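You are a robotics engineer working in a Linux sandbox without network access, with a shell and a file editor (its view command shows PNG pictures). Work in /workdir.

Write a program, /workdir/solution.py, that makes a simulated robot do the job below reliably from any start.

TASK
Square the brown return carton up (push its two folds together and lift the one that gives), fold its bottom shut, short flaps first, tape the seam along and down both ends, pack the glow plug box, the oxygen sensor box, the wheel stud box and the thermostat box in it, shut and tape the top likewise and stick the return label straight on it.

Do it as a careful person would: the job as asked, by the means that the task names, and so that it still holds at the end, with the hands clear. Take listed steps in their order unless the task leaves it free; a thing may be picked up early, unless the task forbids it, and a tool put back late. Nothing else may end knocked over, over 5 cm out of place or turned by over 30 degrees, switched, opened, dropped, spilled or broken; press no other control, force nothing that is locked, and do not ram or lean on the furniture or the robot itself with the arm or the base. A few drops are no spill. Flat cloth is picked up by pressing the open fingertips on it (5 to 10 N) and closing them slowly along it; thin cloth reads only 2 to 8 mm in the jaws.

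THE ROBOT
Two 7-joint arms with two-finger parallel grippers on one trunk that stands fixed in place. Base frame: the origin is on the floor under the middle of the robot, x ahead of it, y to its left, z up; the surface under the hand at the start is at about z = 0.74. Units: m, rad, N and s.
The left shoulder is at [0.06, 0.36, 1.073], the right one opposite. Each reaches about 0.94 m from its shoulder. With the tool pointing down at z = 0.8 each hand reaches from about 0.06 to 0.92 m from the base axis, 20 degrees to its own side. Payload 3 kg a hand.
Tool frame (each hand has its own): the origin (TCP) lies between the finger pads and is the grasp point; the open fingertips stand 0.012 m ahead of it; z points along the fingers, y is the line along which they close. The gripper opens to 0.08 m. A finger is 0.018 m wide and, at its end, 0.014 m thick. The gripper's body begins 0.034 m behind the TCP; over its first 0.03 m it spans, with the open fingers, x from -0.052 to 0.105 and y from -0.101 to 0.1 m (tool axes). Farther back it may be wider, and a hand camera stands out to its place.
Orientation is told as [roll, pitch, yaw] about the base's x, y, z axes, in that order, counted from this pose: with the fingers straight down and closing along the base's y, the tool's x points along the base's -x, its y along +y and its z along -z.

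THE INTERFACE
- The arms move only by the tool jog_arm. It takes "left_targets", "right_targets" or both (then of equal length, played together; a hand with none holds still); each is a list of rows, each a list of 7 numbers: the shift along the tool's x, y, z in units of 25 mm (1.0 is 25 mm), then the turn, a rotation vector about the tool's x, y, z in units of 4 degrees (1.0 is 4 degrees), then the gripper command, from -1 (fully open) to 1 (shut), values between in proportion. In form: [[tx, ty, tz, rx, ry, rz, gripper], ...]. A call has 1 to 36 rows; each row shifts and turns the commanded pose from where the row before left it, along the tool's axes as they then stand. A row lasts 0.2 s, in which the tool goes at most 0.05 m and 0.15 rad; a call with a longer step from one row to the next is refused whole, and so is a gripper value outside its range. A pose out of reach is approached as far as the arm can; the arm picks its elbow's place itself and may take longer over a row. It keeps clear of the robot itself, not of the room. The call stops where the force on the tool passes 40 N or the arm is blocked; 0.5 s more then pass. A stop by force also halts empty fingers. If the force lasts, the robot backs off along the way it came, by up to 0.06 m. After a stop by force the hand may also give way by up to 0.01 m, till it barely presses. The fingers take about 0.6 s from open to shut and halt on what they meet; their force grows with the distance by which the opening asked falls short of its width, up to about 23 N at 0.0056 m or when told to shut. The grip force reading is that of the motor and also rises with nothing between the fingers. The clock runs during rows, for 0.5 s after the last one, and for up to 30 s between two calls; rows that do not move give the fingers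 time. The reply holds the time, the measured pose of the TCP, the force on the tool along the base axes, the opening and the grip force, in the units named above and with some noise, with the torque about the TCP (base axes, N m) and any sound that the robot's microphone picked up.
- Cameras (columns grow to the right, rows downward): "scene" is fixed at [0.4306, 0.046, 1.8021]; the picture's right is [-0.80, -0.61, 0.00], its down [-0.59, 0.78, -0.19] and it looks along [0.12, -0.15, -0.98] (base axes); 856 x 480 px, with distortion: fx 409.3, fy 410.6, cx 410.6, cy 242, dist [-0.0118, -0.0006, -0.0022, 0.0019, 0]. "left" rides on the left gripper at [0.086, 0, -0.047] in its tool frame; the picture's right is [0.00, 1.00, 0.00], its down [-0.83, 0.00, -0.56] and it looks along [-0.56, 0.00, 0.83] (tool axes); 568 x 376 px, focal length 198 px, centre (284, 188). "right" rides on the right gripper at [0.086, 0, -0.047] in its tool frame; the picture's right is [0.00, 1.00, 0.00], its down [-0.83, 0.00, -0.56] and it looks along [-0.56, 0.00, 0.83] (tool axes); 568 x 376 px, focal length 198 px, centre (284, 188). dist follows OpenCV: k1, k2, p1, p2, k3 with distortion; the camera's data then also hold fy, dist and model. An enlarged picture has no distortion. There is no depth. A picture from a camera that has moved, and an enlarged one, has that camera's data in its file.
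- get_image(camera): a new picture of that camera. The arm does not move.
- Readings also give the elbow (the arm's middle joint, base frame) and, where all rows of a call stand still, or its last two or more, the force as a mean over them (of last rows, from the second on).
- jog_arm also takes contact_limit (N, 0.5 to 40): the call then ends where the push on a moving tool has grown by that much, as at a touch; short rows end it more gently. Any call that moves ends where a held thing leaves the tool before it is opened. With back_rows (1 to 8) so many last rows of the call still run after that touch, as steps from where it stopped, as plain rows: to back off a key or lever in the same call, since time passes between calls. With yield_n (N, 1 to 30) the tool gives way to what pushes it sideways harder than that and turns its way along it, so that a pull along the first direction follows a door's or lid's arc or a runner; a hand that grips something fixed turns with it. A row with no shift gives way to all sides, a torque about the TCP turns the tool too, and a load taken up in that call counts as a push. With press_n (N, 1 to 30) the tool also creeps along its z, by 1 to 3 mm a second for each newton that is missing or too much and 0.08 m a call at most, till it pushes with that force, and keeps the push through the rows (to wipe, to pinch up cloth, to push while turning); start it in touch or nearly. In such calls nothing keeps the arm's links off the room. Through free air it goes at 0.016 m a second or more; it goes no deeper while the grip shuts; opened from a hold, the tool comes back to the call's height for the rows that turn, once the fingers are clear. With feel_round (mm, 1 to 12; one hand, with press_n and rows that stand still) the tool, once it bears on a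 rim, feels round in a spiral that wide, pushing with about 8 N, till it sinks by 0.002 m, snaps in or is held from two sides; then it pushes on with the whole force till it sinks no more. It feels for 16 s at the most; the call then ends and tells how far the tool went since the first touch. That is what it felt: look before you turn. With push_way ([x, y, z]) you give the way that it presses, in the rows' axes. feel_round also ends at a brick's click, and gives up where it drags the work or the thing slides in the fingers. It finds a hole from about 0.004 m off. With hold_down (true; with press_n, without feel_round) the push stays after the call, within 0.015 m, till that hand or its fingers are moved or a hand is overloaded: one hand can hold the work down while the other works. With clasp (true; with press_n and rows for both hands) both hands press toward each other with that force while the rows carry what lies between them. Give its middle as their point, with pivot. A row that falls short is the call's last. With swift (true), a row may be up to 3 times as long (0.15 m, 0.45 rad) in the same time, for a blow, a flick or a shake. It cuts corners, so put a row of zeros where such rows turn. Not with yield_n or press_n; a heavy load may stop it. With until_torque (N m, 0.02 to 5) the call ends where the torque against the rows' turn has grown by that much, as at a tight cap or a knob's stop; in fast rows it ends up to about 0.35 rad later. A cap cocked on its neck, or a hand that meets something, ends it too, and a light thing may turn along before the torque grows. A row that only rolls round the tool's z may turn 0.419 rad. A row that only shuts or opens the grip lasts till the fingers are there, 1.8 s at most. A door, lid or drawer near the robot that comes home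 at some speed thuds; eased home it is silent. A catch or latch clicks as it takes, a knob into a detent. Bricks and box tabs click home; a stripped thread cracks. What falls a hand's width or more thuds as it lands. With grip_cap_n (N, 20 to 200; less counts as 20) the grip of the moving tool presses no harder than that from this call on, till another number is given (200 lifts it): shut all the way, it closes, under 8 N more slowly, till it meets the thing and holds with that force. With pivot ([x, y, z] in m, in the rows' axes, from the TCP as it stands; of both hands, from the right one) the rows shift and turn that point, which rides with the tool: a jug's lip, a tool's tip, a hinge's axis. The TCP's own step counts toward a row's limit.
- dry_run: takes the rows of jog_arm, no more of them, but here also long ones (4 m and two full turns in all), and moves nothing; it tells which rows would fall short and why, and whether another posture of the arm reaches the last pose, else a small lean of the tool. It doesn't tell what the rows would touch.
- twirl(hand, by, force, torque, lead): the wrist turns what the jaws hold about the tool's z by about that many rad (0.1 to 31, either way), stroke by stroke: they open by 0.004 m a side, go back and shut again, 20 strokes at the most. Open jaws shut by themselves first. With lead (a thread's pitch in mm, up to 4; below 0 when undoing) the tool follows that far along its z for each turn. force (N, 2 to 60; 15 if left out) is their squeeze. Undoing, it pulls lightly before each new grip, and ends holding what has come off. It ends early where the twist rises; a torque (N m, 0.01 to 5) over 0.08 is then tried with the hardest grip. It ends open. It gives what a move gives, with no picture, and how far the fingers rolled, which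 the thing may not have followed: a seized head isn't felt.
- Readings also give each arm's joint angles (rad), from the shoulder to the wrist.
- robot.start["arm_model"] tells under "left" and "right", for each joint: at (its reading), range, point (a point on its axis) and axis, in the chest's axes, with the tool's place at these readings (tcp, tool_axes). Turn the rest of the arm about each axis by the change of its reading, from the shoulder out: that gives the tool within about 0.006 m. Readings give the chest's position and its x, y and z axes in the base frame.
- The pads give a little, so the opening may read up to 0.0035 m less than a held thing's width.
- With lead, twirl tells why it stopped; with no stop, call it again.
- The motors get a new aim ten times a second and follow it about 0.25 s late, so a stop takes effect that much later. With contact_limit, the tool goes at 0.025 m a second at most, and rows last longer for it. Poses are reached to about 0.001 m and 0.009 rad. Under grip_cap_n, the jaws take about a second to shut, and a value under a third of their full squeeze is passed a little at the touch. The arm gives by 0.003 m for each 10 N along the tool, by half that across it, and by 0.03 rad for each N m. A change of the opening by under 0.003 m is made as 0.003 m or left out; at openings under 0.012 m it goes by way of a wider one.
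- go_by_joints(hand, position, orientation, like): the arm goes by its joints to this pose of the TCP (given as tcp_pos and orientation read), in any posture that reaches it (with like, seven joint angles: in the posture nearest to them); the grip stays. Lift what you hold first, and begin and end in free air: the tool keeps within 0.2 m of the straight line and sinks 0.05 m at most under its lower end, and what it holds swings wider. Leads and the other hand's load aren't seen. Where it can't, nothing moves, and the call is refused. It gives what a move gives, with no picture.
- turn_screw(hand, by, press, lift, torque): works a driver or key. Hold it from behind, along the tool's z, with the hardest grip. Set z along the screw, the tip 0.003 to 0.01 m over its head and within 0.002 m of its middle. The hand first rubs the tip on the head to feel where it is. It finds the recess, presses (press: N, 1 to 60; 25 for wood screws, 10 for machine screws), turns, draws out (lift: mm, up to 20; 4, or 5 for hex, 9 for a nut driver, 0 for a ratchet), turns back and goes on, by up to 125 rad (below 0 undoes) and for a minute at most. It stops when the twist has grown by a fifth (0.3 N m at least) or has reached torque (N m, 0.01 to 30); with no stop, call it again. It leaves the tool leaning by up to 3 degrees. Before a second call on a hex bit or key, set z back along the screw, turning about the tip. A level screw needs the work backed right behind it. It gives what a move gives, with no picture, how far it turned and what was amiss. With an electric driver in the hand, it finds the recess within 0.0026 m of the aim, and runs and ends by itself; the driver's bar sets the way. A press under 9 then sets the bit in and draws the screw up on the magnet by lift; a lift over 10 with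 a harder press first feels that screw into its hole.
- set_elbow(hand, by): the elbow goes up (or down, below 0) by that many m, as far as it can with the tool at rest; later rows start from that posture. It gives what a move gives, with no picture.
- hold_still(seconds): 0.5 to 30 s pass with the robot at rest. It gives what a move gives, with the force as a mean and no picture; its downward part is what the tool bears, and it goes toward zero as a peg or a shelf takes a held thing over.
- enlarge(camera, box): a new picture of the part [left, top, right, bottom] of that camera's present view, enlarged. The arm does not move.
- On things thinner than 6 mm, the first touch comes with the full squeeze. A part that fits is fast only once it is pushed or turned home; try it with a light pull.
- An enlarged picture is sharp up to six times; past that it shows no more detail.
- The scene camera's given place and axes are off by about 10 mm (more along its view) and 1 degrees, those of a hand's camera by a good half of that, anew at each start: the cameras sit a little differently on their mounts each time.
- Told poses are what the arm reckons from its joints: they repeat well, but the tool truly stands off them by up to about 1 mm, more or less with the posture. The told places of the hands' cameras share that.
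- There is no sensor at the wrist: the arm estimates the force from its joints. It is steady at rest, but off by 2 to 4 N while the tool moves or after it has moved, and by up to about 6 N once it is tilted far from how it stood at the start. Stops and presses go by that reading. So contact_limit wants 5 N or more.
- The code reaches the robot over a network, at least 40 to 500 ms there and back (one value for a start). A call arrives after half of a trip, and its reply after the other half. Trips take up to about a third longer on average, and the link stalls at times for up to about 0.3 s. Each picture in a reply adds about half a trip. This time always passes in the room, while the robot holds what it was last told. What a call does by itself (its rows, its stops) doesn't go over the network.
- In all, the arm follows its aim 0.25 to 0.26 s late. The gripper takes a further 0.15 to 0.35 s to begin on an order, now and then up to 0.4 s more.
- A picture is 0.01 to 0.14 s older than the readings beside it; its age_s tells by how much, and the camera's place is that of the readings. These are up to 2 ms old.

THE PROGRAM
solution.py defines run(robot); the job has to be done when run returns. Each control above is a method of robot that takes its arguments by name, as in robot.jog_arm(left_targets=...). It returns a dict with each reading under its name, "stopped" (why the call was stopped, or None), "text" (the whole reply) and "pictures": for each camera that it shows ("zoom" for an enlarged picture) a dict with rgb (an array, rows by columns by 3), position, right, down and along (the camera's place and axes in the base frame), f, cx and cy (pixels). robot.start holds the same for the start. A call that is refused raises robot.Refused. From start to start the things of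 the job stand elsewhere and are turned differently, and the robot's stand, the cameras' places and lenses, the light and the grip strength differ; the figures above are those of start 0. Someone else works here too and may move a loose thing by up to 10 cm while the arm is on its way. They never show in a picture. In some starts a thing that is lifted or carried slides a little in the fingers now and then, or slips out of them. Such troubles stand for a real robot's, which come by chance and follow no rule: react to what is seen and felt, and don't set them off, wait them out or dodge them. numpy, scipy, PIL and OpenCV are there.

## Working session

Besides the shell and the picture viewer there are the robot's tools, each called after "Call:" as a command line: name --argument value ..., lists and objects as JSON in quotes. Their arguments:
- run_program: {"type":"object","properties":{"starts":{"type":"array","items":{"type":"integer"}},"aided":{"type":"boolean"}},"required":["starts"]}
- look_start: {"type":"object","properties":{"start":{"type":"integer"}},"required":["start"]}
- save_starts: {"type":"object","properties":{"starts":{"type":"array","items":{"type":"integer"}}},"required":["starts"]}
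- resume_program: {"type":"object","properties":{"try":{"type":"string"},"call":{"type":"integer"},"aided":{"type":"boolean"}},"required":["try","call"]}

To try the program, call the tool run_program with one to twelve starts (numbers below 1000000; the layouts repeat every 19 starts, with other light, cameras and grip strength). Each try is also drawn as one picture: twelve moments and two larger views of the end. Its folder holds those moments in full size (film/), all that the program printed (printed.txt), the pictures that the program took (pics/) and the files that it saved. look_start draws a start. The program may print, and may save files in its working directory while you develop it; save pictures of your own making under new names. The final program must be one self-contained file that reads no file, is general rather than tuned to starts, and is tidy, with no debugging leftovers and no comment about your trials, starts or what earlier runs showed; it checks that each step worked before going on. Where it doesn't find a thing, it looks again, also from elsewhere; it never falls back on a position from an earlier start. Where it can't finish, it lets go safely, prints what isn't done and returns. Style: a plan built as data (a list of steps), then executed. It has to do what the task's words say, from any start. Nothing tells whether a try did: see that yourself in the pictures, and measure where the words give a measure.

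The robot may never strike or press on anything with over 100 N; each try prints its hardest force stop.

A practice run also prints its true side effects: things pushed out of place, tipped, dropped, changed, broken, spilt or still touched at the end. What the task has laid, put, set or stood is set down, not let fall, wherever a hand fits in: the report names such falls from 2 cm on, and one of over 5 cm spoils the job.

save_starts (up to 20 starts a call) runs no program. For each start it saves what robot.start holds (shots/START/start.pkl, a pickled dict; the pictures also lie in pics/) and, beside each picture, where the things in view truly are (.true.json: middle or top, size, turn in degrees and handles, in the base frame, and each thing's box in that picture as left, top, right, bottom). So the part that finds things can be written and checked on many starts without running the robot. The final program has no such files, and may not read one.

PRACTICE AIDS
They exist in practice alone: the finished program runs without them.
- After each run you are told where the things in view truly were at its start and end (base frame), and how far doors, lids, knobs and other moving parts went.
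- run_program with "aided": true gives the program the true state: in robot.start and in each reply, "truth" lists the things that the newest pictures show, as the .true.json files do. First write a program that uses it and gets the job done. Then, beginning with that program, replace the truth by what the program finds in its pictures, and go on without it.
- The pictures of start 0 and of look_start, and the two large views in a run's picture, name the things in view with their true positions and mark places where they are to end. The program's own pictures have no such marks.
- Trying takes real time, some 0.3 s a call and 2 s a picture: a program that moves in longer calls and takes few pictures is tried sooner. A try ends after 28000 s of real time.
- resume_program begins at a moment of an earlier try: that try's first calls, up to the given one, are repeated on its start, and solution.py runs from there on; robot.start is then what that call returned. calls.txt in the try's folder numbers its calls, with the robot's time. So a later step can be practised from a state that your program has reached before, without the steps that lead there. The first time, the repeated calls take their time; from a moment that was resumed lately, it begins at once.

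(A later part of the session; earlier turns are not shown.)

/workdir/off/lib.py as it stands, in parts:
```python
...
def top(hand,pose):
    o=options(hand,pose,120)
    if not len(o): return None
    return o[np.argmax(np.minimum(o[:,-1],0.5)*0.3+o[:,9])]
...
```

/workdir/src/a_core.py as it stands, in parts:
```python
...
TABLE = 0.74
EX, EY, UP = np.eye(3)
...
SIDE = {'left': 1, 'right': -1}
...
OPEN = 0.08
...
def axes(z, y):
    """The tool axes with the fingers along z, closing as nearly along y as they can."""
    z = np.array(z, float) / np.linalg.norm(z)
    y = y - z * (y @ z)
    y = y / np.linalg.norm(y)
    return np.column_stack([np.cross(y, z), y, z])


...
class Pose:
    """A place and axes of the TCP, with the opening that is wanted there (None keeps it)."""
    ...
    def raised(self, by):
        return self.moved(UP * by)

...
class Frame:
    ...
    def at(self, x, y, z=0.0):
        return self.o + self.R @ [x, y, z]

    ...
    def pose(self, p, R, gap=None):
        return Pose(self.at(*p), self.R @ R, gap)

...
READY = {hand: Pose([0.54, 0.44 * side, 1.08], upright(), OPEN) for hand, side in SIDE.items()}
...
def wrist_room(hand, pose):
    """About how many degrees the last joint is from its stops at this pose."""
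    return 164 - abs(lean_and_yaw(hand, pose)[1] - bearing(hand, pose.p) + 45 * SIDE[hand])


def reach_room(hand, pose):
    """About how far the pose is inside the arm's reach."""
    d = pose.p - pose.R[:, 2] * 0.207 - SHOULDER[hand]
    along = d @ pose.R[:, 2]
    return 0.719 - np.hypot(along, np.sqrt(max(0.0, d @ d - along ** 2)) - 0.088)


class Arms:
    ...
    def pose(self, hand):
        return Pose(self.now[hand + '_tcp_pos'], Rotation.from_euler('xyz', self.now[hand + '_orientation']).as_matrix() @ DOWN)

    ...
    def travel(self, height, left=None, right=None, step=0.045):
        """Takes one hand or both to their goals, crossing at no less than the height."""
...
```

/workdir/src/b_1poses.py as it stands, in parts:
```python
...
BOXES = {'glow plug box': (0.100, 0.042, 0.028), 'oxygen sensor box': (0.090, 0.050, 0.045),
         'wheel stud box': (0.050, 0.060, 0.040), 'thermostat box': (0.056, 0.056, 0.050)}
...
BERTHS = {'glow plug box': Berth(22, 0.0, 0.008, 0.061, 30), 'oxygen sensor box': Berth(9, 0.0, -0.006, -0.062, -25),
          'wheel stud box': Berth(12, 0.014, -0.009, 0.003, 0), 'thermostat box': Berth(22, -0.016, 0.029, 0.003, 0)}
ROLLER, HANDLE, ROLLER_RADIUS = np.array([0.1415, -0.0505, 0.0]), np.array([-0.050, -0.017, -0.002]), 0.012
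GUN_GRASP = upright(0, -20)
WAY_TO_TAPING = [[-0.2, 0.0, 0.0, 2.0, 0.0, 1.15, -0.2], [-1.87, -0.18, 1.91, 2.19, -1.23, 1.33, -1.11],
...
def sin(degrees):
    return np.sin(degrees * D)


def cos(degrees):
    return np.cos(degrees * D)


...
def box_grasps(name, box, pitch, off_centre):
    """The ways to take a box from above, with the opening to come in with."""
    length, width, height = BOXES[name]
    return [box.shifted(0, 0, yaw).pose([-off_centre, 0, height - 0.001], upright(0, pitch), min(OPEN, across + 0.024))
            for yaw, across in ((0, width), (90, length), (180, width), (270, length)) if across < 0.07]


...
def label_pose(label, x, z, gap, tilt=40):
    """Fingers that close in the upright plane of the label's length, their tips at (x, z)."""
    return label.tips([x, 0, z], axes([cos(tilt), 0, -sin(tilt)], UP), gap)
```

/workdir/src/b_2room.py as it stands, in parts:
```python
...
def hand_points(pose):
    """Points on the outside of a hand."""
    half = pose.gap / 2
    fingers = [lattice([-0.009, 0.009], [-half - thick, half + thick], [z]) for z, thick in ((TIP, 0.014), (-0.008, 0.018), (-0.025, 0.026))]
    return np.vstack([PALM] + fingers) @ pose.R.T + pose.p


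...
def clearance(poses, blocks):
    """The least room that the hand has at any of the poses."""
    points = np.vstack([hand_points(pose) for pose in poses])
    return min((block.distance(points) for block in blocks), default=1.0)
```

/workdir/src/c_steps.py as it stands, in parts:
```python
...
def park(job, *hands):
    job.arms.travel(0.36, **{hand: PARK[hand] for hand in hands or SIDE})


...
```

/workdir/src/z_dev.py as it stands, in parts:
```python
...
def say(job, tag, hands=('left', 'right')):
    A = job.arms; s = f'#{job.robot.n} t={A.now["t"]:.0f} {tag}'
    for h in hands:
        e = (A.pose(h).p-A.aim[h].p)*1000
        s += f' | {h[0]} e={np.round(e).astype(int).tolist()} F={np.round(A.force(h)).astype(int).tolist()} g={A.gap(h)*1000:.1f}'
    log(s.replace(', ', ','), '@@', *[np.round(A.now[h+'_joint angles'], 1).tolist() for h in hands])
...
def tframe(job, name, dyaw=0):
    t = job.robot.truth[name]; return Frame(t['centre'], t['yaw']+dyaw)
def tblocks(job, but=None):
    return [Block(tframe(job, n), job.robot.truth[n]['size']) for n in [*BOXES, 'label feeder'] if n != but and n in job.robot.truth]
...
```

View /workdir/view/a.png

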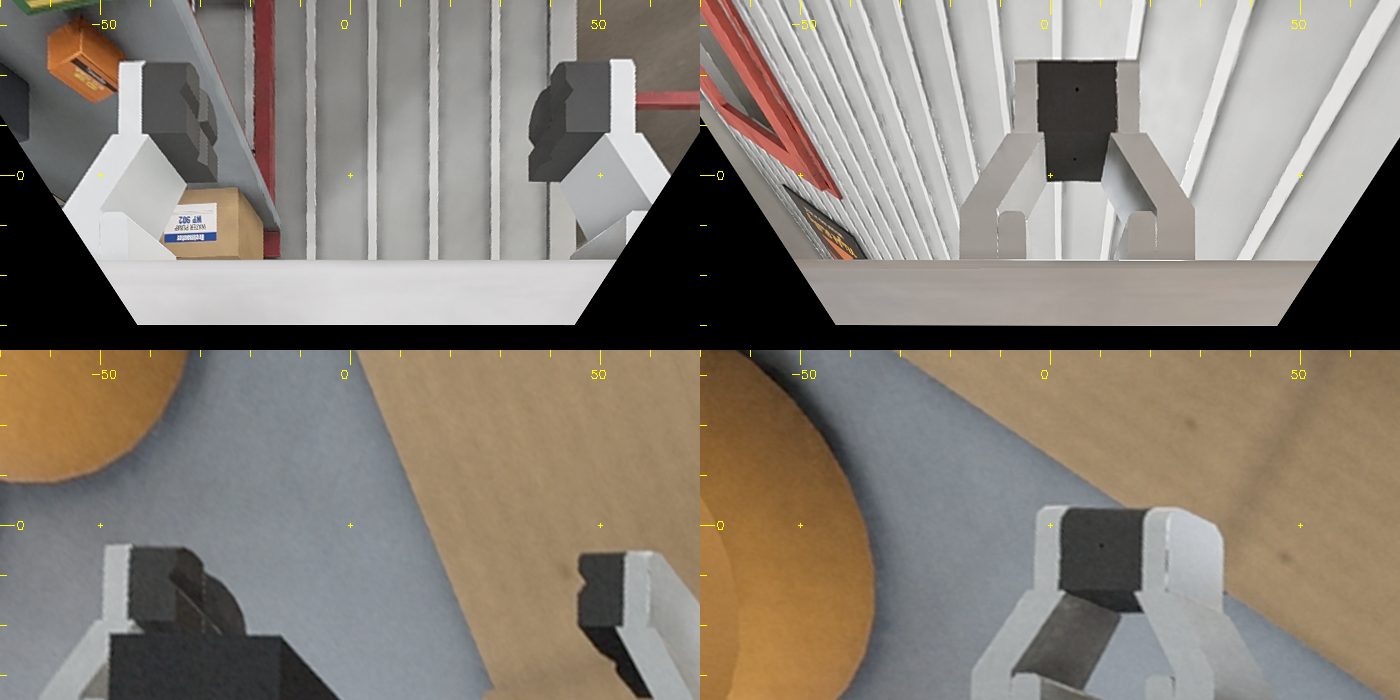

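```bash
cd /workdir/src; cat >> b_1poses.py <<'E'
def showing_pose(hand, eye, x, y, height):
    """Shut fingers held side-on to a camera, at that height on its line of sight to a spot of the table."""
    spot = np.array([x, y, TABLE])
    sight = axes(spot - eye, -SIDE[hand] * EY)
    fingers = sight[:, 2] * cos(65) + sight[:, 1] * sin(65)
    return Pose(spot + sight[:, 2] * height / sight[2, 2], axes(fingers, sight[:, 0]), 0.0)


E
python3 - <<'E'
s=open('b_1poses.py').read()
s=s.replace("GUN_GRASP = upright","""SHOWINGS = [dict(left=(0.66, 0.12, 0.2), right=(0.52, -0.38, 0.2)), dict(left=(0.52, 0.08, 0.2), right=(0.66, -0.38, 0.2)),
            dict(left=(0.66, 0.1, 0.4), right=(0.66, -0.35, 0.4))]
GUN_GRASP = upright""")
open('b_1poses.py','w').write(s)
E
cat >> z_dev.py <<'E'
def zoomat(job, at, size):
    p = job.robot.start['pictures']['scene']
    d = at-p['position']; z = d@p['along']; u, v = p['cx']+p['f']*(d@p['right'])/z, p['cy']+p['f']*(d@p['down'])/z; half = p['f']*size/2/z; H, W = p['rgb'].shape[:2]
    try: job.robot.enlarge(camera='scene', box=[int(x) for x in (max(0, u-half), max(0, v-half), min(W, u+half), min(H, v+half))])
    except job.robot.Refused: pass
E
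cat > t2.py <<'E'
def script(job):
    A, R = job.arms, job.robot
    for h in SIDE: R.tag = 'fingers '+h; R.enlarge(camera=h, box=[134, 170, 434, 376])
    eye = R.start['pictures']['scene']['position']
    for spots in SHOWINGS:
        ps = {h: showing_pose(h, eye, *spots[h]) for h in SIDE}
        A.travel(0.2, **ps); say(job, 'cal')
        for h in SIDE: R.tag = 'show '+h; zoomat(job, ps[h].p, 0.17)
    park(job); say(job, 'park')
    R.tag = 'full'; R.get_image(camera='scene')
    R.tag = 'blank'; zoomat(job, tframe(job, 'carton', 90).at(0, -0.085), 0.54)
    for n, size in [(n, 0.2) for n in BOXES]+[('return label', 0.22), ('red tape gun', 0.36)]:
        if n in R.truth: R.tag = n; zoomat(job, np.array(R.truth[n]['centre']), size)
    if 'red tape gun' not in R.truth: A.travel(0.3, right=READY['right']); R.tag = 'ready'; R.get_image(camera='right')
    A.travel(0.22, right=tframe(job, 'red tape gun').pose(HANDLE + UP * 0.13, GUN_GRASP, OPEN), left=label_pose(tframe(job, 'return label', 90), -0.10, 0.17, 0.024)); say(job, 'hover')
    R.tag = 'hover red tape gun'; R.get_image(camera='right'); R.tag = 'hover return label'; R.get_image(camera='left')
    for name in BOXES:
        b = BERTHS[name]; gs = [g for g in box_grasps(name, tframe(job, name), b.pitch, b.off_centre) if wrist_room('left', g) > 15 and reach_room('left', g) > 0.01]
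        g = max(gs, key=lambda g: min(0.02, clearance([g], tblocks(job, name))) + wrist_room('left', g) * 1e-5)
        A.travel(0.15, left=g.raised(0.08)); say(job, name+' %.3f' % clearance([g], tblocks(job, name)), ['left']); R.tag = 'hover '+name; R.get_image(camera='left')
E
./B t2.py; cd ../off; python3 -c "
from lib import *
for eye in ([0.01,0.43,1.99],[0.58,-0.37,1.8],[0.4,0,1.8]):
  for s in SHOWINGS:
    for h in SIDE:
        p=showing_pose(h,np.array(eye),*s[h]); print(h,p.p,p.R[:,2],p.R[:,0],'low %.2f'%(hand_points(p)[:,2].min()-TABLE),top(h,p)[[3,4,5,6,10]])
"
```

```text
left [0.56 0.17 0.94] [ 0.1  -0.98 -0.19] [ 0.45  0.22 -0.87] low 0.10 [ 2.34  1.33  0.97 -3.07  0.58]
right [ 0.44 -0.25  0.94] [ 0.31  0.56 -0.77] [ 0.21 -0.83 -0.52] low 0.17 [ 2.85  1.32  0.37 -2.69  0.16]
left [0.44 0.14 0.94] [ 0.07 -0.98 -0.17] [ 0.37  0.18 -0.91] low 0.10 [ 2.66  1.76  1.54 -3.12  0.38]
right [ 0.56 -0.25  0.94] [ 0.38  0.58 -0.73] [ 0.27 -0.82 -0.51] low 0.17 [ 2.5   1.51  0.58 -2.88  0.54]
left [0.45 0.21 1.14] [ 0.09 -0.98 -0.18] [ 0.45  0.2  -0.87] low 0.30 [ 2.65  1.25  1.17 -2.64  0.34]
right [ 0.45 -0.1   1.14] [ 0.37  0.59 -0.72] [ 0.27 -0.81 -0.52] low 0.37 [ 2.71 -0.1   0.29 -1.15  0.33]
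left [0.64 0.03 0.94] [ 0.06 -0.65 -0.76] [ 0.05  0.76 -0.64] low 0.16 [ 1.91  1.03  0.68 -1.96  1.13]
right [ 0.53 -0.38  0.94] [-0.02  0.9  -0.43] [-0.05 -0.43 -0.9 ] low 0.12 [ 2.22  0.98  1.44 -2.49  0.82]
left [ 0.53 -0.    0.94] [-0.04 -0.67 -0.74] [-0.04  0.74 -0.67] low 0.16 [ 2.19  1.13  0.64 -1.92  0.85]
right [ 0.64 -0.38  0.94] [ 0.03  0.9  -0.43] [ 0.07 -0.43 -0.9 ] low 0.12 [ 1.88  1.06  1.43 -2.49  1.16]
left [ 0.63 -0.08  1.14] [ 0.06 -0.66 -0.75] [ 0.05  0.75 -0.66] low 0.36 [ 1.68  0.71  0.83 -1.44  1.36]
right [ 0.63 -0.36  1.14] [ 0.03  0.91 -0.4 ] [ 0.07 -0.41 -0.91] low 0.32 [ 1.87  1.07  1.62 -2.21  1.17]
left [0.61 0.1  0.94] [ 0.12 -0.85 -0.5 ] [ 0.2   0.52 -0.83] low 0.13 [ 2.15  1.36  0.74 -2.59  0.89]
right [ 0.5  -0.31  0.94] [ 0.08  0.71 -0.7 ] [ 0.08 -0.7  -0.71] low 0.15 [ 2.53  1.1   1.04 -2.54  0.51]
left [0.5  0.06 0.94] [ 0.06 -0.87 -0.49] [ 0.1   0.49 -0.87] low 0.13 [ 2.43  1.64  0.92 -2.59  0.61]
right [ 0.61 -0.31  0.94] [ 0.17  0.72 -0.68] [ 0.17 -0.7  -0.7 ] low 0.15 [ 2.22  1.14  0.98 -2.59  0.82]
left [0.56 0.06 1.14] [ 0.12 -0.86 -0.49] [ 0.21  0.5  -0.84] low 0.33 [ 2.23  1.13  0.74 -2.11  0.81]
right [ 0.56 -0.22  1.14] [ 0.16  0.73 -0.66] [ 0.17 -0.68 -0.71] low 0.35 [ 2.32  0.72  0.88 -1.96  0.53]
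```

Call:
run_program --starts '[38,39,40,41,42,43,44,45,46,47]' --aided true

```text
start 38: the program ran to its end; ended at 50 s after 43 calls; force stops 0; side effects: none; picture: runs/069_start38/film.png
truly, at the start (base frame, m): brown return carton middle [0.6, -0.165, 0.742], turned -90.0 degrees; glow plug box middle [0.655, 0.221, 0.754], turned 79.0 degrees; brown return carton inside top [0.555, -0.165, 0.828], turned -90.0 degrees; oxygen sensor box middle [0.597, 0.029, 0.762], turned 47.0 degrees; wheel stud box middle [0.492, 0.152, 0.76], turned 50.0 degrees; thermostat box middle [0.486, 0.035, 0.765], turned 131.0 degrees; return label middle [0.705, 0.095, 0.815], turned -90.0 degrees; brown return carton back bottom flap middle [0.506, -0.335, 0.752], turned to 0.0 degrees (shut 90.0, open 0.0); brown return carton back wall middle [0.6, -0.335, 0.752], turned to 178.0 degrees (shut 90.0, open 0.0); brown return carton front bottom flap middle [0.506, -0.165, 0.742], turned to 0.0 degrees (shut 90.0, open 0.0); brown return carton back top flap middle [0.694, -0.335, 0.752], turned to 0.0 degrees (shut 90.0, open 0.0); brown return carton left bottom flap middle [0.51, -0.13, 0.749], turned to 0.0 degrees (shut 90.0, open 0.0); brown return carton left wall middle [0.6, -0.13, 0.749], turned to 2.0 degrees (shut 90.0, open 0.0); brown return carton front top flap middle [0.694, -0.165, 0.742], turned to 0.0 degrees (shut 90.0, open 0.0); brown return carton left top flap middle [0.69, -0.13, 0.749], turned to 0.0 degrees (shut 90.0, open 0.0); label feeder middle [0.731, 0.095, 0.777], turned -90.0 degrees
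truly, at the end (base frame, m): brown return carton middle [0.6, -0.165, 0.742], turned -90.0 degrees; glow plug box middle [0.655, 0.221, 0.754], turned 79.0 degrees; brown return carton inside top [0.555, -0.165, 0.828], turned -90.0 degrees; oxygen sensor box middle [0.597, 0.029, 0.762], turned 47.0 degrees; wheel stud box middle [0.492, 0.152, 0.76], turned 50.0 degrees; thermostat box middle [0.486, 0.035, 0.765], turned 131.0 degrees; return label middle [0.705, 0.095, 0.815], turned -90.0 degrees; red tape gun middle [0.613, -0.588, 0.769], turned 5.0 degrees; brown return carton left bottom flap middle [0.51, -0.13, 0.749], turned to 0.0 degrees (shut 90.0, open 0.0); brown return carton left wall middle [0.6, -0.13, 0.749], turned to 2.0 degrees (shut 90.0, open 0.0); brown return carton front bottom flap middle [0.506, -0.165, 0.742], turned to 0.0 degrees (shut 90.0, open 0.0); label feeder middle [0.731, 0.095, 0.777], turned -90.0 degrees; brown return carton right wall middle [0.6, -0.37, 0.745], turned to 2.0 degrees (shut 90.0, open 0.0); brown return carton left top flap middle [0.69, -0.13, 0.749], turned to 0.0 degrees (shut 90.0, open 0.0); brown return carton right bottom flap middle [0.51, -0.37, 0.745], turned to -0.0 degrees (shut 90.0, open 0.0); brown return carton right top flap middle [0.69, -0.37, 0.745], turned to -0.0 degrees (shut 90.0, open 0.0)
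truly, parts that move: brown return carton back bottom flap turns from 90 (shut) to 0 (open) degrees: 0 at the start, 0 to 0 on the way, 0 at the end; brown return carton back wall turns from 90 (shut) to 0 (open) degrees: 178 at the start, 178 to 178 on the way, 178 at the end; brown return carton front bottom flap turns from 90 (shut) to 0 (open) degrees: 0 at the start, 0 to 0 on the way, 0 at the end; brown return carton back top flap turns from 90 (shut) to 0 (open) degrees: 0 at the start, 0 to 0 on the way, 0 at the end; brown return carton left bottom flap turns from 90 (shut) to 0 (open) degrees: 0 at the start, 0 to 0 on the way, 0 at the end; brown return carton left wall turns from 90 (shut) to 0 (open) degrees: 2 at the start, 2 to 2 on the way, 2 at the end; brown return carton front top flap turns from 90 (shut) to 0 (open) degrees: 0 at the start, 0 to 0 on the way, 0 at the end; brown return carton left top flap turns from 90 (shut) to 0 (open) degrees: 0 at the start, 0 to 0 on the way, 0 at the end

start 39: the program ran to its end; ended at 41 s after 41 calls; force stops 0; side effects: none; picture: runs/069_start39/film.png
truly, at the start (base frame, m): brown return carton middle [0.7, -0.065, 0.742], turned -90.0 degrees; glow plug box middle [0.552, 0.184, 0.754], turned 175.0 degrees; brown return carton inside top [0.655, -0.065, 0.828], turned -90.0 degrees; oxygen sensor box middle [0.688, 0.144, 0.762], turned -120.0 degrees; wheel stud box middle [0.594, 0.322, 0.76], turned -155.0 degrees; thermostat box middle [0.68, 0.349, 0.765], turned -151.0 degrees; return label middle [0.805, 0.195, 0.815], turned -90.0 degrees; brown return carton back bottom flap middle [0.606, -0.235, 0.752], turned to 0.0 degrees (shut 90.0, open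 0.0); brown return carton back wall middle [0.7, -0.235, 0.752], turned to 178.0 degrees (shut 90.0, open 0.0); brown return carton front bottom flap middle [0.606, -0.065, 0.742], turned to 0.0 degrees (shut 90.0, open 0.0); brown return carton left bottom flap middle [0.61, -0.03, 0.749], turned to 0.0 degrees (shut 90.0, open 0.0); brown return carton left wall middle [0.7, -0.03, 0.749], turned to 2.0 degrees (shut 90.0, open 0.0); brown return carton back top flap middle [0.794, -0.235, 0.752], turned to 0.0 degrees (shut 90.0, open 0.0); label feeder middle [0.831, 0.195, 0.777], turned -90.0 degrees; brown return carton front top flap middle [0.794, -0.065, 0.742], turned to 0.0 degrees (shut 90.0, open 0.0); brown return carton left top flap middle [0.79, -0.03, 0.749], turned to 0.0 degrees (shut 90.0, open 0.0)
truly, at the end (base frame, m): brown return carton middle [0.7, -0.065, 0.742], turned -90.0 degrees; glow plug box middle [0.552, 0.184, 0.754], turned 175.0 degrees; brown return carton inside top [0.655, -0.065, 0.828], turned -90.0 degrees; oxygen sensor box middle [0.688, 0.144, 0.762], turned -120.0 degrees; wheel stud box middle [0.594, 0.322, 0.76], turned -155.0 degrees; thermostat box middle [0.68, 0.349, 0.765], turned -151.0 degrees; return label middle [0.805, 0.195, 0.815], turned -90.0 degrees; red tape gun middle [0.714, -0.488, 0.769], turned 5.0 degrees; label feeder middle [0.831, 0.195, 0.777], turned -90.0 degrees; brown return carton right wall middle [0.7, -0.27, 0.745], turned to 2.0 degrees (shut 90.0, open 0.0); brown return carton right bottom flap middle [0.61, -0.27, 0.745], turned to -0.0 degrees (shut 90.0, open 0.0); brown return carton right top flap middle [0.79, -0.27, 0.745], turned to -0.0 degrees (shut 90.0, open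 0.0); brown return carton back wall middle [0.7, -0.235, 0.752], turned to 178.0 degrees (shut 90.0, open 0.0); brown return carton back bottom flap middle [0.606, -0.235, 0.752], turned to 0.0 degrees (shut 90.0, open 0.0); brown return carton back top flap middle [0.794, -0.235, 0.752], turned to 0.0 degrees (shut 90.0, open 0.0); brown return carton left wall middle [0.7, -0.03, 0.749], turned to 2.0 degrees (shut 90.0, open 0.0)
truly, parts that move: brown return carton back bottom flap turns from 90 (shut) to 0 (open) degrees: 0 at the start, 0 to 0 on the way, 0 at the end; brown return carton back wall turns from 90 (shut) to 0 (open) degrees: 178 at the start, 178 to 178 on the way, 178 at the end; brown return carton front bottom flap turns from 90 (shut) to 0 (open) degrees: 0 at the start, 0 to 0 on the way, 0 at the end; brown return carton left bottom flap turns from 90 (shut) to 0 (open) degrees: 0 at the start, 0 to 0 on the way, 0 at the end; brown return carton left wall turns from 90 (shut) to 0 (open) degrees: 2 at the start, 2 to 2 on the way, 2 at the end; brown return carton back top flap turns from 90 (shut) to 0 (open) degrees: 0 at the start, 0 to 0 on the way, 0 at the end; brown return carton front top flap turns from 90 (shut) to 0 (open) degrees: 0 at the start, 0 to 0 on the way, 0 at the end; brown return carton left top flap turns from 90 (shut) to 0 (open) degrees: 0 at the start, 0 to 0 on the way, 0 at the end

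start 40: the program ran to its end; ended at 40 s after 43 calls; force stops 0; side effects: none; picture: runs/069_start40/film.png
truly, at the start (base frame, m): brown return carton middle [0.501, -0.104, 0.742], turned -84.0 degrees; glow plug box middle [0.536, 0.109, 0.754], turned -47.0 degrees; brown return carton inside top [0.456, -0.109, 0.828], turned -84.0 degrees; oxygen sensor box middle [0.714, 0.286, 0.762], turned 155.0 degrees; wheel stud box middle [0.445, 0.316, 0.76], turned 45.0 degrees; thermostat box middle [0.596, 0.247, 0.765], turned -112.0 degrees; return label middle [0.69, 0.112, 0.815], turned -97.0 degrees; brown return carton back top flap middle [0.612, -0.263, 0.752], turned to 0.0 degrees (shut 90.0, open 0.0); brown return carton front top flap middle [0.594, -0.094, 0.742], turned to 0.0 degrees (shut 90.0, open 0.0); brown return carton left top flap middle [0.586, -0.06, 0.749], turned to 0.0 degrees (shut 90.0, open 0.0); leaflet middle [0.925, -0.116, 0.873], turned -96.0 degrees; brown return carton back wall middle [0.519, -0.273, 0.752], turned to 178.0 degrees (shut 90.0, open 0.0); brown return carton left wall middle [0.497, -0.069, 0.749], turned to 2.0 degrees (shut 90.0, open 0.0); label feeder middle [0.716, 0.109, 0.777], turned -97.0 degrees; brown return carton left bottom flap middle [0.407, -0.079, 0.749], turned to 0.0 degrees (shut 90.0, open 0.0); brown return carton back bottom flap middle [0.426, -0.283, 0.752], turned to 0.0 degrees (shut 90.0, open 0.0)
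truly, at the end (base frame, m): brown return carton middle [0.501, -0.104, 0.742], turned -84.0 degrees; glow plug box middle [0.536, 0.109, 0.754], turned -47.0 degrees; brown return carton inside top [0.456, -0.109, 0.828], turned -84.0 degrees; oxygen sensor box middle [0.714, 0.286, 0.762], turned 155.0 degrees; wheel stud box middle [0.445, 0.316, 0.76], turned 45.0 degrees; thermostat box middle [0.596, 0.247, 0.765], turned -112.0 degrees; return label middle [0.69, 0.112, 0.815], turned -97.0 degrees; red tape gun middle [0.627, -0.543, 0.769], turned -5.0 degrees; label feeder middle [0.716, 0.109, 0.777], turned -97.0 degrees; brown return carton right wall middle [0.523, -0.308, 0.745], turned to 2.0 degrees (shut 90.0, open 0.0); brown return carton right top flap middle [0.612, -0.298, 0.745], turned to -0.0 degrees (shut 90.0, open 0.0); brown return carton back wall middle [0.519, -0.273, 0.752], turned to 178.0 degrees (shut 90.0, open 0.0); brown return carton back top flap middle [0.612, -0.263, 0.752], turned to 0.0 degrees (shut 90.0, open 0.0); brown return carton back bottom flap middle [0.426, -0.283, 0.752], turned to 0.0 degrees (shut 90.0, open 0.0); brown return carton left top flap middle [0.586, -0.06, 0.749], turned to 0.0 degrees (shut 90.0, open 0.0); brown return carton left wall middle [0.497, -0.069, 0.749], turned to 2.0 degrees (shut 90.0, open 0.0)
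truly, parts that move: brown return carton back top flap turns from 90 (shut) to 0 (open) degrees: 0 at the start, 0 to 0 on the way, 0 at the end; brown return carton front top flap turns from 90 (shut) to 0 (open) degrees: 0 at the start, 0 to 0 on the way, 0 at the end; brown return carton left top flap turns from 90 (shut) to 0 (open) degrees: 0 at the start, 0 to 0 on the way, 0 at the end; brown return carton back wall turns from 90 (shut) to 0 (open) degrees: 178 at the start, 178 to 178 on the way, 178 at the end; brown return carton left wall turns from 90 (shut) to 0 (open) degrees: 2 at the start, 2 to 2 on the way, 2 at the end; brown return carton left bottom flap turns from 90 (shut) to 0 (open) degrees: 0 at the start, 0 to 0 on the way, 0 at the end; brown return carton back bottom flap turns from 90 (shut) to 0 (open) degrees: 0 at the start, 0 to 0 on the way, 0 at the end; brown return carton front bottom flap turns from 90 (shut) to 0 (open) degrees: 0 at the start, 0 to 0 on the way, 0 at the end

start 41: the program ran to its end; ended at 36 s after 43 calls; force stops 0; side effects: none; picture: runs/069_start41/film.png
truly, at the start (base frame, m): brown return carton middle [0.626, -0.242, 0.742], turned -102.0 degrees; glow plug box middle [0.566, 0.254, 0.754], turned -81.0 degrees; brown return carton inside top [0.582, -0.233, 0.828], turned -102.0 degrees; oxygen sensor box middle [0.479, 0.053, 0.762], turned -77.0 degrees; wheel stud box middle [0.653, 0.225, 0.76], turned 23.0 degrees; thermostat box middle [0.46, -0.106, 0.765], turned -2.0 degrees; return label middle [0.638, 0.035, 0.815], turned -74.0 degrees; brown return carton back bottom flap middle [0.498, -0.388, 0.752], turned to 0.0 degrees (shut 90.0, open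 0.0); brown return carton back wall middle [0.59, -0.408, 0.752], turned to 178.0 degrees (shut 90.0, open 0.0); brown return carton front bottom flap middle [0.534, -0.222, 0.742], turned to 0.0 degrees (shut 90.0, open 0.0); brown return carton left bottom flap middle [0.545, -0.189, 0.749], turned to 0.0 degrees (shut 90.0, open 0.0); brown return carton back top flap middle [0.681, -0.428, 0.752], turned to 0.0 degrees (shut 90.0, open 0.0); label feeder middle [0.663, 0.042, 0.777], turned -74.0 degrees; brown return carton left wall middle [0.633, -0.208, 0.749], turned to 2.0 degrees (shut 90.0, open 0.0); brown return carton front top flap middle [0.717, -0.262, 0.742], turned to 0.0 degrees (shut 90.0, open 0.0); brown return carton left top flap middle [0.721, -0.227, 0.749], turned to 0.0 degrees (shut 90.0, open 0.0)
truly, at the end (base frame, m): brown return carton middle [0.626, -0.242, 0.742], turned -102.0 degrees; glow plug box middle [0.566, 0.254, 0.754], turned -81.0 degrees; brown return carton inside top [0.582, -0.233, 0.828], turned -102.0 degrees; oxygen sensor box middle [0.479, 0.053, 0.762], turned -77.0 degrees; wheel stud box middle [0.653, 0.225, 0.76], turned 23.0 degrees; thermostat box middle [0.46, -0.106, 0.765], turned -2.0 degrees; return label middle [0.638, 0.035, 0.815], turned -74.0 degrees; red tape gun middle [0.681, -0.662, 0.769], turned 28.0 degrees; brown return carton left bottom flap middle [0.545, -0.189, 0.749], turned to 0.0 degrees (shut 90.0, open 0.0); brown return carton front bottom flap middle [0.534, -0.222, 0.742], turned to 0.0 degrees (shut 90.0, open 0.0); brown return carton left wall middle [0.633, -0.208, 0.749], turned to 2.0 degrees (shut 90.0, open 0.0); brown return carton right top flap middle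 [0.67, -0.462, 0.745], turned to -0.0 degrees (shut 90.0, open 0.0); label feeder middle [0.663, 0.042, 0.777], turned -74.0 degrees; brown return carton right wall middle [0.582, -0.443, 0.745], turned to 2.0 degrees (shut 90.0, open 0.0); brown return carton back bottom flap middle [0.498, -0.388, 0.752], turned to 0.0 degrees (shut 90.0, open 0.0); brown return carton back top flap middle [0.681, -0.428, 0.752], turned to 0.0 degrees (shut 90.0, open 0.0)
truly, parts that move: brown return carton back bottom flap turns from 90 (shut) to 0 (open) degrees: 0 at the start, 0 to 0 on the way, 0 at the end; brown return carton back wall turns from 90 (shut) to 0 (open) degrees: 178 at the start, 178 to 178 on the way, 178 at the end; brown return carton front bottom flap turns from 90 (shut) to 0 (open) degrees: 0 at the start, 0 to 0 on the way, 0 at the end; brown return carton left bottom flap turns from 90 (shut) to 0 (open) degrees: 0 at the start, 0 to 0 on the way, 0 at the end; brown return carton back top flap turns from 90 (shut) to 0 (open) degrees: 0 at the start, 0 to 0 on the way, 0 at the end; brown return carton left wall turns from 90 (shut) to 0 (open) degrees: 2 at the start, 2 to 2 on the way, 2 at the end; brown return carton front top flap turns from 90 (shut) to 0 (open) degrees: 0 at the start, 0 to 0 on the way, 0 at the end; brown return carton left top flap turns from 90 (shut) to 0 (open) degrees: 0 at the start, 0 to 0 on the way, 0 at the end

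start 42: the program ran to its end; ended at 37 s after 43 calls; force stops 0; side effects: none; picture: runs/069_start42/film.png
truly, at the start (base frame, m): brown return carton middle [0.552, -0.264, 0.742], turned -87.0 degrees; glow plug box middle [0.521, 0.25, 0.754], turned -32.0 degrees; brown return carton inside top [0.507, -0.266, 0.828], turned -87.0 degrees; oxygen sensor box middle [0.6, 0.103, 0.762], turned 95.0 degrees; wheel stud box middle [0.697, 0.169, 0.76], turned 36.0 degrees; thermostat box middle [0.586, -0.064, 0.765], turned -24.0 degrees; return label middle [0.722, 0.003, 0.815], turned -74.0 degrees; brown return carton back wall middle [0.56, -0.433, 0.752], turned to 178.0 degrees (shut 90.0, open 0.0); brown return carton back bottom flap middle [0.466, -0.438, 0.752], turned to 0.0 degrees (shut 90.0, open 0.0); brown return carton front bottom flap middle [0.458, -0.268, 0.742], turned to 0.0 degrees (shut 90.0, open 0.0); brown return carton left wall middle [0.55, -0.229, 0.749], turned to 2.0 degrees (shut 90.0, open 0.0); brown return carton left bottom flap middle [0.46, -0.233, 0.749], turned to 0.0 degrees (shut 90.0, open 0.0); brown return carton back top flap middle [0.653, -0.429, 0.752], turned to 0.0 degrees (shut 90.0, open 0.0); label feeder middle [0.747, 0.01, 0.777], turned -74.0 degrees; brown return carton front top flap middle [0.645, -0.259, 0.742], turned to 0.0 degrees (shut 90.0, open 0.0); brown return carton left top flap middle [0.64, -0.224, 0.749], turned to 0.0 degrees (shut 90.0, open 0.0)
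truly, at the end (base frame, m): brown return carton middle [0.552, -0.264, 0.742], turned -87.0 degrees; glow plug box middle [0.521, 0.25, 0.754], turned -32.0 degrees; oxygen sensor box middle [0.6, 0.103, 0.762], turned 95.0 degrees; wheel stud box middle [0.697, 0.169, 0.76], turned 36.0 degrees; thermostat box middle [0.586, -0.064, 0.765], turned -24.0 degrees; return label middle [0.722, 0.003, 0.815], turned -74.0 degrees; red tape gun middle [0.69, -0.632, 0.769], turned 7.0 degrees; brown return carton left wall middle [0.55, -0.229, 0.749], turned to 2.0 degrees (shut 90.0, open 0.0); brown return carton left top flap middle [0.64, -0.224, 0.749], turned to 0.0 degrees (shut 90.0, open 0.0); label feeder middle [0.747, 0.01, 0.777], turned -74.0 degrees; brown return carton right top flap middle [0.651, -0.464, 0.745], turned to -0.0 degrees (shut 90.0, open 0.0); brown return carton left bottom flap middle [0.46, -0.233, 0.749], turned to 0.0 degrees (shut 90.0, open 0.0); brown return carton front top flap middle [0.645, -0.259, 0.742], turned to 0.0 degrees (shut 90.0, open 0.0); brown return carton right wall middle [0.561, -0.469, 0.745], turned to 2.0 degrees (shut 90.0, open 0.0); brown return carton back top flap middle [0.653, -0.429, 0.752], turned to 0.0 degrees (shut 90.0, open 0.0); brown return carton front bottom flap middle [0.458, -0.268, 0.742], turned to 0.0 degrees (shut 90.0, open 0.0)
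truly, parts that move: brown return carton back wall turns from 90 (shut) to 0 (open) degrees: 178 at the start, 178 to 178 on the way, 178 at the end; brown return carton back bottom flap turns from 90 (shut) to 0 (open) degrees: 0 at the start, 0 to 0 on the way, 0 at the end; brown return carton front bottom flap turns from 90 (shut) to 0 (open) degrees: 0 at the start, 0 to 0 on the way, 0 at the end; brown return carton left wall turns from 90 (shut) to 0 (open) degrees: 2 at the start, 2 to 2 on the way, 2 at the end; brown return carton left bottom flap turns from 90 (shut) to 0 (open) degrees: 0 at the start, 0 to 0 on the way, 0 at the end; brown return carton back top flap turns from 90 (shut) to 0 (open) degrees: 0 at the start, 0 to 0 on the way, 0 at the end; brown return carton front top flap turns from 90 (shut) to 0 (open) degrees: 0 at the start, 0 to 0 on the way, 0 at the end; brown return carton left top flap turns from 90 (shut) to 0 (open) degrees: 0 at the start, 0 to 0 on the way, 0 at the end

start 43: the program ran to its end; ended at 49 s after 43 calls; force stops 0; side effects: none; picture: runs/069_start43/film.png
truly, at the start (base frame, m): brown return carton middle [0.683, -0.201, 0.742], turned -89.0 degrees; glow plug box middle [0.507, 0.062, 0.754], turned 46.0 degrees; brown return carton inside top [0.638, -0.202, 0.828], turned -89.0 degrees; oxygen sensor box middle [0.744, -0.025, 0.762], turned -5.0 degrees; wheel stud box middle [0.539, 0.178, 0.76], turned -129.0 degrees; thermostat box middle [0.621, 0.009, 0.765], turned 96.0 degrees; return label middle [0.729, 0.139, 0.815], turned -117.0 degrees; brown return carton back bottom flap middle [0.593, -0.374, 0.752], turned to 0.0 degrees (shut 90.0, open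 0.0); brown return carton front bottom flap middle [0.589, -0.204, 0.742], turned to 0.0 degrees (shut 90.0, open 0.0); brown return carton left bottom flap middle [0.592, -0.168, 0.749], turned to 0.0 degrees (shut 90.0, open 0.0); brown return carton back wall middle [0.687, -0.371, 0.752], turned to 178.0 degrees (shut 90.0, open 0.0); label feeder middle [0.752, 0.127, 0.777], turned -117.0 degrees; brown return carton left wall middle [0.682, -0.166, 0.749], turned to 2.0 degrees (shut 90.0, open 0.0); brown return carton back top flap middle [0.781, -0.369, 0.752], turned to 0.0 degrees (shut 90.0, open 0.0); brown return carton front top flap middle [0.777, -0.199, 0.742], turned to 0.0 degrees (shut 90.0, open 0.0); brown return carton left top flap middle [0.772, -0.164, 0.749], turned to 0.0 degrees (shut 90.0, open 0.0)
truly, at the end (base frame, m): brown return carton middle [0.683, -0.201, 0.742], turned -89.0 degrees; glow plug box middle [0.507, 0.062, 0.754], turned 46.0 degrees; oxygen sensor box middle [0.744, -0.025, 0.762], turned -5.0 degrees; wheel stud box middle [0.539, 0.178, 0.76], turned -129.0 degrees; thermostat box middle [0.621, 0.009, 0.765], turned 96.0 degrees; return label middle [0.729, 0.139, 0.815], turned -117.0 degrees; red tape gun middle [0.727, -0.577, 0.769], turned 8.0 degrees; brown return carton left bottom flap middle [0.592, -0.168, 0.749], turned to 0.0 degrees (shut 90.0, open 0.0); brown return carton left wall middle [0.682, -0.166, 0.749], turned to 2.0 degrees (shut 90.0, open 0.0); label feeder middle [0.752, 0.127, 0.777], turned -117.0 degrees; brown return carton right wall middle [0.688, -0.407, 0.745], turned to 2.0 degrees (shut 90.0, open 0.0); brown return carton front bottom flap middle [0.589, -0.204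, 0.742], turned to 0.0 degrees (shut 90.0, open 0.0); brown return carton right bottom flap middle [0.598, -0.409, 0.745], turned to -0.0 degrees (shut 90.0, open 0.0); brown return carton left top flap middle [0.772, -0.164, 0.749], turned to 0.0 degrees (shut 90.0, open 0.0); brown return carton right top flap middle [0.778, -0.404, 0.745], turned to -0.0 degrees (shut 90.0, open 0.0); brown return carton back wall middle [0.687, -0.371, 0.752], turned to 178.0 degrees (shut 90.0, open 0.0)
truly, parts that move: brown return carton back bottom flap turns from 90 (shut) to 0 (open) degrees: 0 at the start, 0 to 0 on the way, 0 at the end; brown return carton front bottom flap turns from 90 (shut) to 0 (open) degrees: 0 at the start, 0 to 0 on the way, 0 at the end; brown return carton left bottom flap turns from 90 (shut) to 0 (open) degrees: 0 at the start, 0 to 0 on the way, 0 at the end; brown return carton back wall turns from 90 (shut) to 0 (open) degrees: 178 at the start, 178 to 178 on the way, 178 at the end; brown return carton left wall turns from 90 (shut) to 0 (open) degrees: 2 at the start, 2 to 2 on the way, 2 at the end; brown return carton back top flap turns from 90 (shut) to 0 (open) degrees: 0 at the start, 0 to 0 on the way, 0 at the end; brown return carton front top flap turns from 90 (shut) to 0 (open) degrees: 0 at the start, 0 to 0 on the way, 0 at the end; brown return carton left top flap turns from 90 (shut) to 0 (open) degrees: 0 at the start, 0 to 0 on the way, 0 at the end

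start 44: the program ran to its end; ended at 51 s after 41 calls; force stops 0; side effects: none; picture: runs/069_start44/film.png
truly, at the start (base frame, m): brown return carton middle [0.404, -0.193, 0.742], turned -86.0 degrees; glow plug box middle [0.305, 0.076, 0.754], turned 74.0 degrees; brown return carton inside top [0.36, -0.196, 0.828], turned -86.0 degrees; oxygen sensor box middle [0.425, 0.05, 0.762], turned -93.0 degrees; wheel stud box middle [0.359, 0.182, 0.76], turned -179.0 degrees; thermostat box middle [0.408, 0.255, 0.765], turned 1.0 degrees; return label middle [0.555, 0.095, 0.815], turned -90.0 degrees; label feeder middle [0.581, 0.095, 0.777], turned -90.0 degrees; brown return carton back top flap middle [0.508, -0.357, 0.752], turned to 0.0 degrees (shut 90.0, open 0.0); brown return carton back wall middle [0.415, -0.363, 0.752], turned to 178.0 degrees (shut 90.0, open 0.0); brown return carton back bottom flap middle [0.321, -0.368, 0.752], turned to 0.0 degrees (shut 90.0, open 0.0); brown return carton front top flap middle [0.498, -0.187, 0.742], turned to 0.0 degrees (shut 90.0, open 0.0); brown return carton left top flap middle [0.492, -0.152, 0.749], turned to 0.0 degrees (shut 90.0, open 0.0); brown return carton left wall middle [0.402, -0.158, 0.749], turned to 2.0 degrees (shut 90.0, open 0.0); red tape gun middle [0.464, -0.588, 0.769], turned 5.0 degrees; brown return carton front bottom flap middle [0.311, -0.199, 0.742], turned to 0.0 degrees (shut 90.0, open 0.0)
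truly, at the end (base frame, m): glow plug box middle [0.305, 0.076, 0.754], turned 74.0 degrees; brown return carton inside top [0.36, -0.196, 0.828], turned -86.0 degrees; oxygen sensor box middle [0.425, 0.05, 0.762], turned -93.0 degrees; wheel stud box middle [0.359, 0.182, 0.76], turned -179.0 degrees; thermostat box middle [0.408, 0.255, 0.765], turned 1.0 degrees; return label middle [0.555, 0.095, 0.815], turned -90.0 degrees; red tape gun middle [0.464, -0.588, 0.769], turned 5.0 degrees; brown return carton right wall middle [0.417, -0.398, 0.745], turned to 2.0 degrees (shut 90.0, open 0.0); label feeder middle [0.581, 0.095, 0.777], turned -90.0 degrees; brown return carton right bottom flap middle [0.327, -0.403, 0.745], turned to -0.0 degrees (shut 90.0, open 0.0); brown return carton right top flap middle [0.507, -0.392, 0.745], turned to -0.0 degrees (shut 90.0, open 0.0); brown return carton back wall middle [0.415, -0.363, 0.752], turned to 178.0 degrees (shut 90.0, open 0.0); brown return carton back bottom flap middle [0.321, -0.368, 0.752], turned to 0.0 degrees (shut 90.0, open 0.0); brown return carton back top flap middle [0.508, -0.357, 0.752], turned to 0.0 degrees (shut 90.0, open 0.0); brown return carton left wall middle [0.402, -0.158, 0.749], turned to 2.0 degrees (shut 90.0, open 0.0); brown return carton left top flap middle [0.492, -0.152, 0.749], turned to 0.0 degrees (shut 90.0, open 0.0)
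truly, parts that move: brown return carton back top flap turns from 90 (shut) to 0 (open) degrees: 0 at the start, 0 to 0 on the way, 0 at the end; brown return carton back wall turns from 90 (shut) to 0 (open) degrees: 178 at the start, 178 to 178 on the way, 178 at the end; brown return carton back bottom flap turns from 90 (shut) to 0 (open) degrees: 0 at the start, 0 to 0 on the way, 0 at the end; brown return carton front top flap turns from 90 (shut) to 0 (open) degrees: 0 at the start, 0 to 0 on the way, 0 at the end; brown return carton left top flap turns from 90 (shut) to 0 (open) degrees: 0 at the start, 0 to 0 on the way, 0 at the end; brown return carton left wall turns from 90 (shut) to 0 (open) degrees: 2 at the start, 2 to 2 on the way, 2 at the end; brown return carton front bottom flap turns from 90 (shut) to 0 (open) degrees: 0 at the start, 0 to 0 on the way, 0 at the end; brown return carton left bottom flap turns from 90 (shut) to 0 (open) degrees: 0 at the start, 0 to 0 on the way, 0 at the end

start 45: the program ran to its end; ended at 37 s after 41 calls; force stops 0; side effects: none; picture: runs/069_start45/film.png
truly, at the start (base frame, m): glow plug box middle [0.407, -0.154, 0.754], turned 36.0 degrees; brown return carton inside top [0.586, -0.09, 0.828], turned -91.0 degrees; oxygen sensor box middle [0.484, 0.095, 0.762], turned -94.0 degrees; wheel stud box middle [0.397, 0.2, 0.76], turned -68.0 degrees; thermostat box middle [0.423, -0.03, 0.765], turned -48.0 degrees; return label middle [0.632, 0.117, 0.815], turned -69.0 degrees; brown return carton back bottom flap middle [0.533, -0.259, 0.752], turned to 0.0 degrees (shut 90.0, open 0.0); brown return carton back wall middle [0.627, -0.261, 0.752], turned to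 178.0 degrees (shut 90.0, open 0.0); label feeder middle [0.656, 0.126, 0.777], turned -69.0 degrees; brown return carton front bottom flap middle [0.537, -0.089, 0.742], turned to 0.0 degrees (shut 90.0, open 0.0); brown return carton back top flap middle [0.721, -0.263, 0.752], turned to 0.0 degrees (shut 90.0, open 0.0); brown return carton left bottom flap middle [0.542, -0.054, 0.749], turned to 0.0 degrees (shut 90.0, open 0.0); brown return carton left wall middle [0.632, -0.056, 0.749], turned to 2.0 degrees (shut 90.0, open 0.0); brown return carton front top flap middle [0.725, -0.093, 0.742], turned to 0.0 degrees (shut 90.0, open 0.0); brown return carton left top flap middle [0.722, -0.058, 0.749], turned to 0.0 degrees (shut 90.0, open 0.0)
truly, at the end (base frame, m): brown return carton middle [0.631, -0.091, 0.742], turned -91.0 degrees; glow plug box middle [0.407, -0.154, 0.754], turned 36.0 degrees; oxygen sensor box middle [0.484, 0.095, 0.762], turned -94.0 degrees; wheel stud box middle [0.397, 0.2, 0.76], turned -68.0 degrees; thermostat box middle [0.423, -0.03, 0.765], turned -48.0 degrees; return label middle [0.632, 0.117, 0.815], turned -69.0 degrees; red tape gun middle [0.615, -0.601, 0.769], turned 5.0 degrees; brown return carton left bottom flap middle [0.542, -0.054, 0.749], turned to 0.0 degrees (shut 90.0, open 0.0); brown return carton front bottom flap middle [0.537, -0.089, 0.742], turned to 0.0 degrees (shut 90.0, open 0.0); brown return carton left wall middle [0.632, -0.056, 0.749], turned to 2.0 degrees (shut 90.0, open 0.0); brown return carton back bottom flap middle [0.533, -0.259, 0.752], turned to 0.0 degrees (shut 90.0, open 0.0); label feeder middle [0.656, 0.126, 0.777], turned -69.0 degrees; brown return carton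 right bottom flap middle [0.537, -0.294, 0.745], turned to -0.0 degrees (shut 90.0, open 0.0); brown return carton left top flap middle [0.722, -0.058, 0.749], turned to 0.0 degrees (shut 90.0, open 0.0); brown return carton back wall middle [0.627, -0.261, 0.752], turned to 178.0 degrees (shut 90.0, open 0.0); brown return carton front top flap middle [0.725, -0.093, 0.742], turned to 0.0 degrees (shut 90.0, open 0.0)
truly, parts that move: brown return carton back bottom flap turns from 90 (shut) to 0 (open) degrees: 0 at the start, 0 to 0 on the way, 0 at the end; brown return carton back wall turns from 90 (shut) to 0 (open) degrees: 178 at the start, 178 to 178 on the way, 178 at the end; brown return carton front bottom flap turns from 90 (shut) to 0 (open) degrees: 0 at the start, 0 to 0 on the way, 0 at the end; brown return carton back top flap turns from 90 (shut) to 0 (open) degrees: 0 at the start, 0 to 0 on the way, 0 at the end; brown return carton left bottom flap turns from 90 (shut) to 0 (open) degrees: 0 at the start, 0 to 0 on the way, 0 at the end; brown return carton left wall turns from 90 (shut) to 0 (open) degrees: 2 at the start, 2 to 2 on the way, 2 at the end; brown return carton front top flap turns from 90 (shut) to 0 (open) degrees: 0 at the start, 0 to 0 on the way, 0 at the end; brown return carton left top flap turns from 90 (shut) to 0 (open) degrees: 0 at the start, 0 to 0 on the way, 0 at the end

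start 46: the program ran to its end; ended at 45 s after 41 calls; force stops 0; side effects: none; picture: runs/069_start46/film.png
truly, at the start (base frame, m): brown return carton middle [0.742, -0.166, 0.742], turned -93.0 degrees; glow plug box middle [0.603, 0.112, 0.754], turned -115.0 degrees; brown return carton inside top [0.698, -0.164, 0.828], turned -93.0 degrees; oxygen sensor box middle [0.635, 0.235, 0.762], turned -16.0 degrees; wheel stud box middle [0.738, 0.109, 0.76], turned 43.0 degrees; thermostat box middle [0.726, 0.011, 0.765], turned -116.0 degrees; return label middle [0.874, 0.045, 0.815], turned -105.0 degrees; brown return carton back bottom flap middle [0.64, -0.331, 0.752], turned to 0.0 degrees (shut 90.0, open 0.0); brown return carton front bottom flap middle [0.649, -0.161, 0.742], turned to 0.0 degrees (shut 90.0, open 0.0); brown return carton left bottom flap middle [0.654, -0.126, 0.749], turned to 0.0 degrees (shut 90.0, open 0.0); brown return carton back wall middle [0.734, -0.336, 0.752], turned to 178.0 degrees (shut 90.0, open 0.0)
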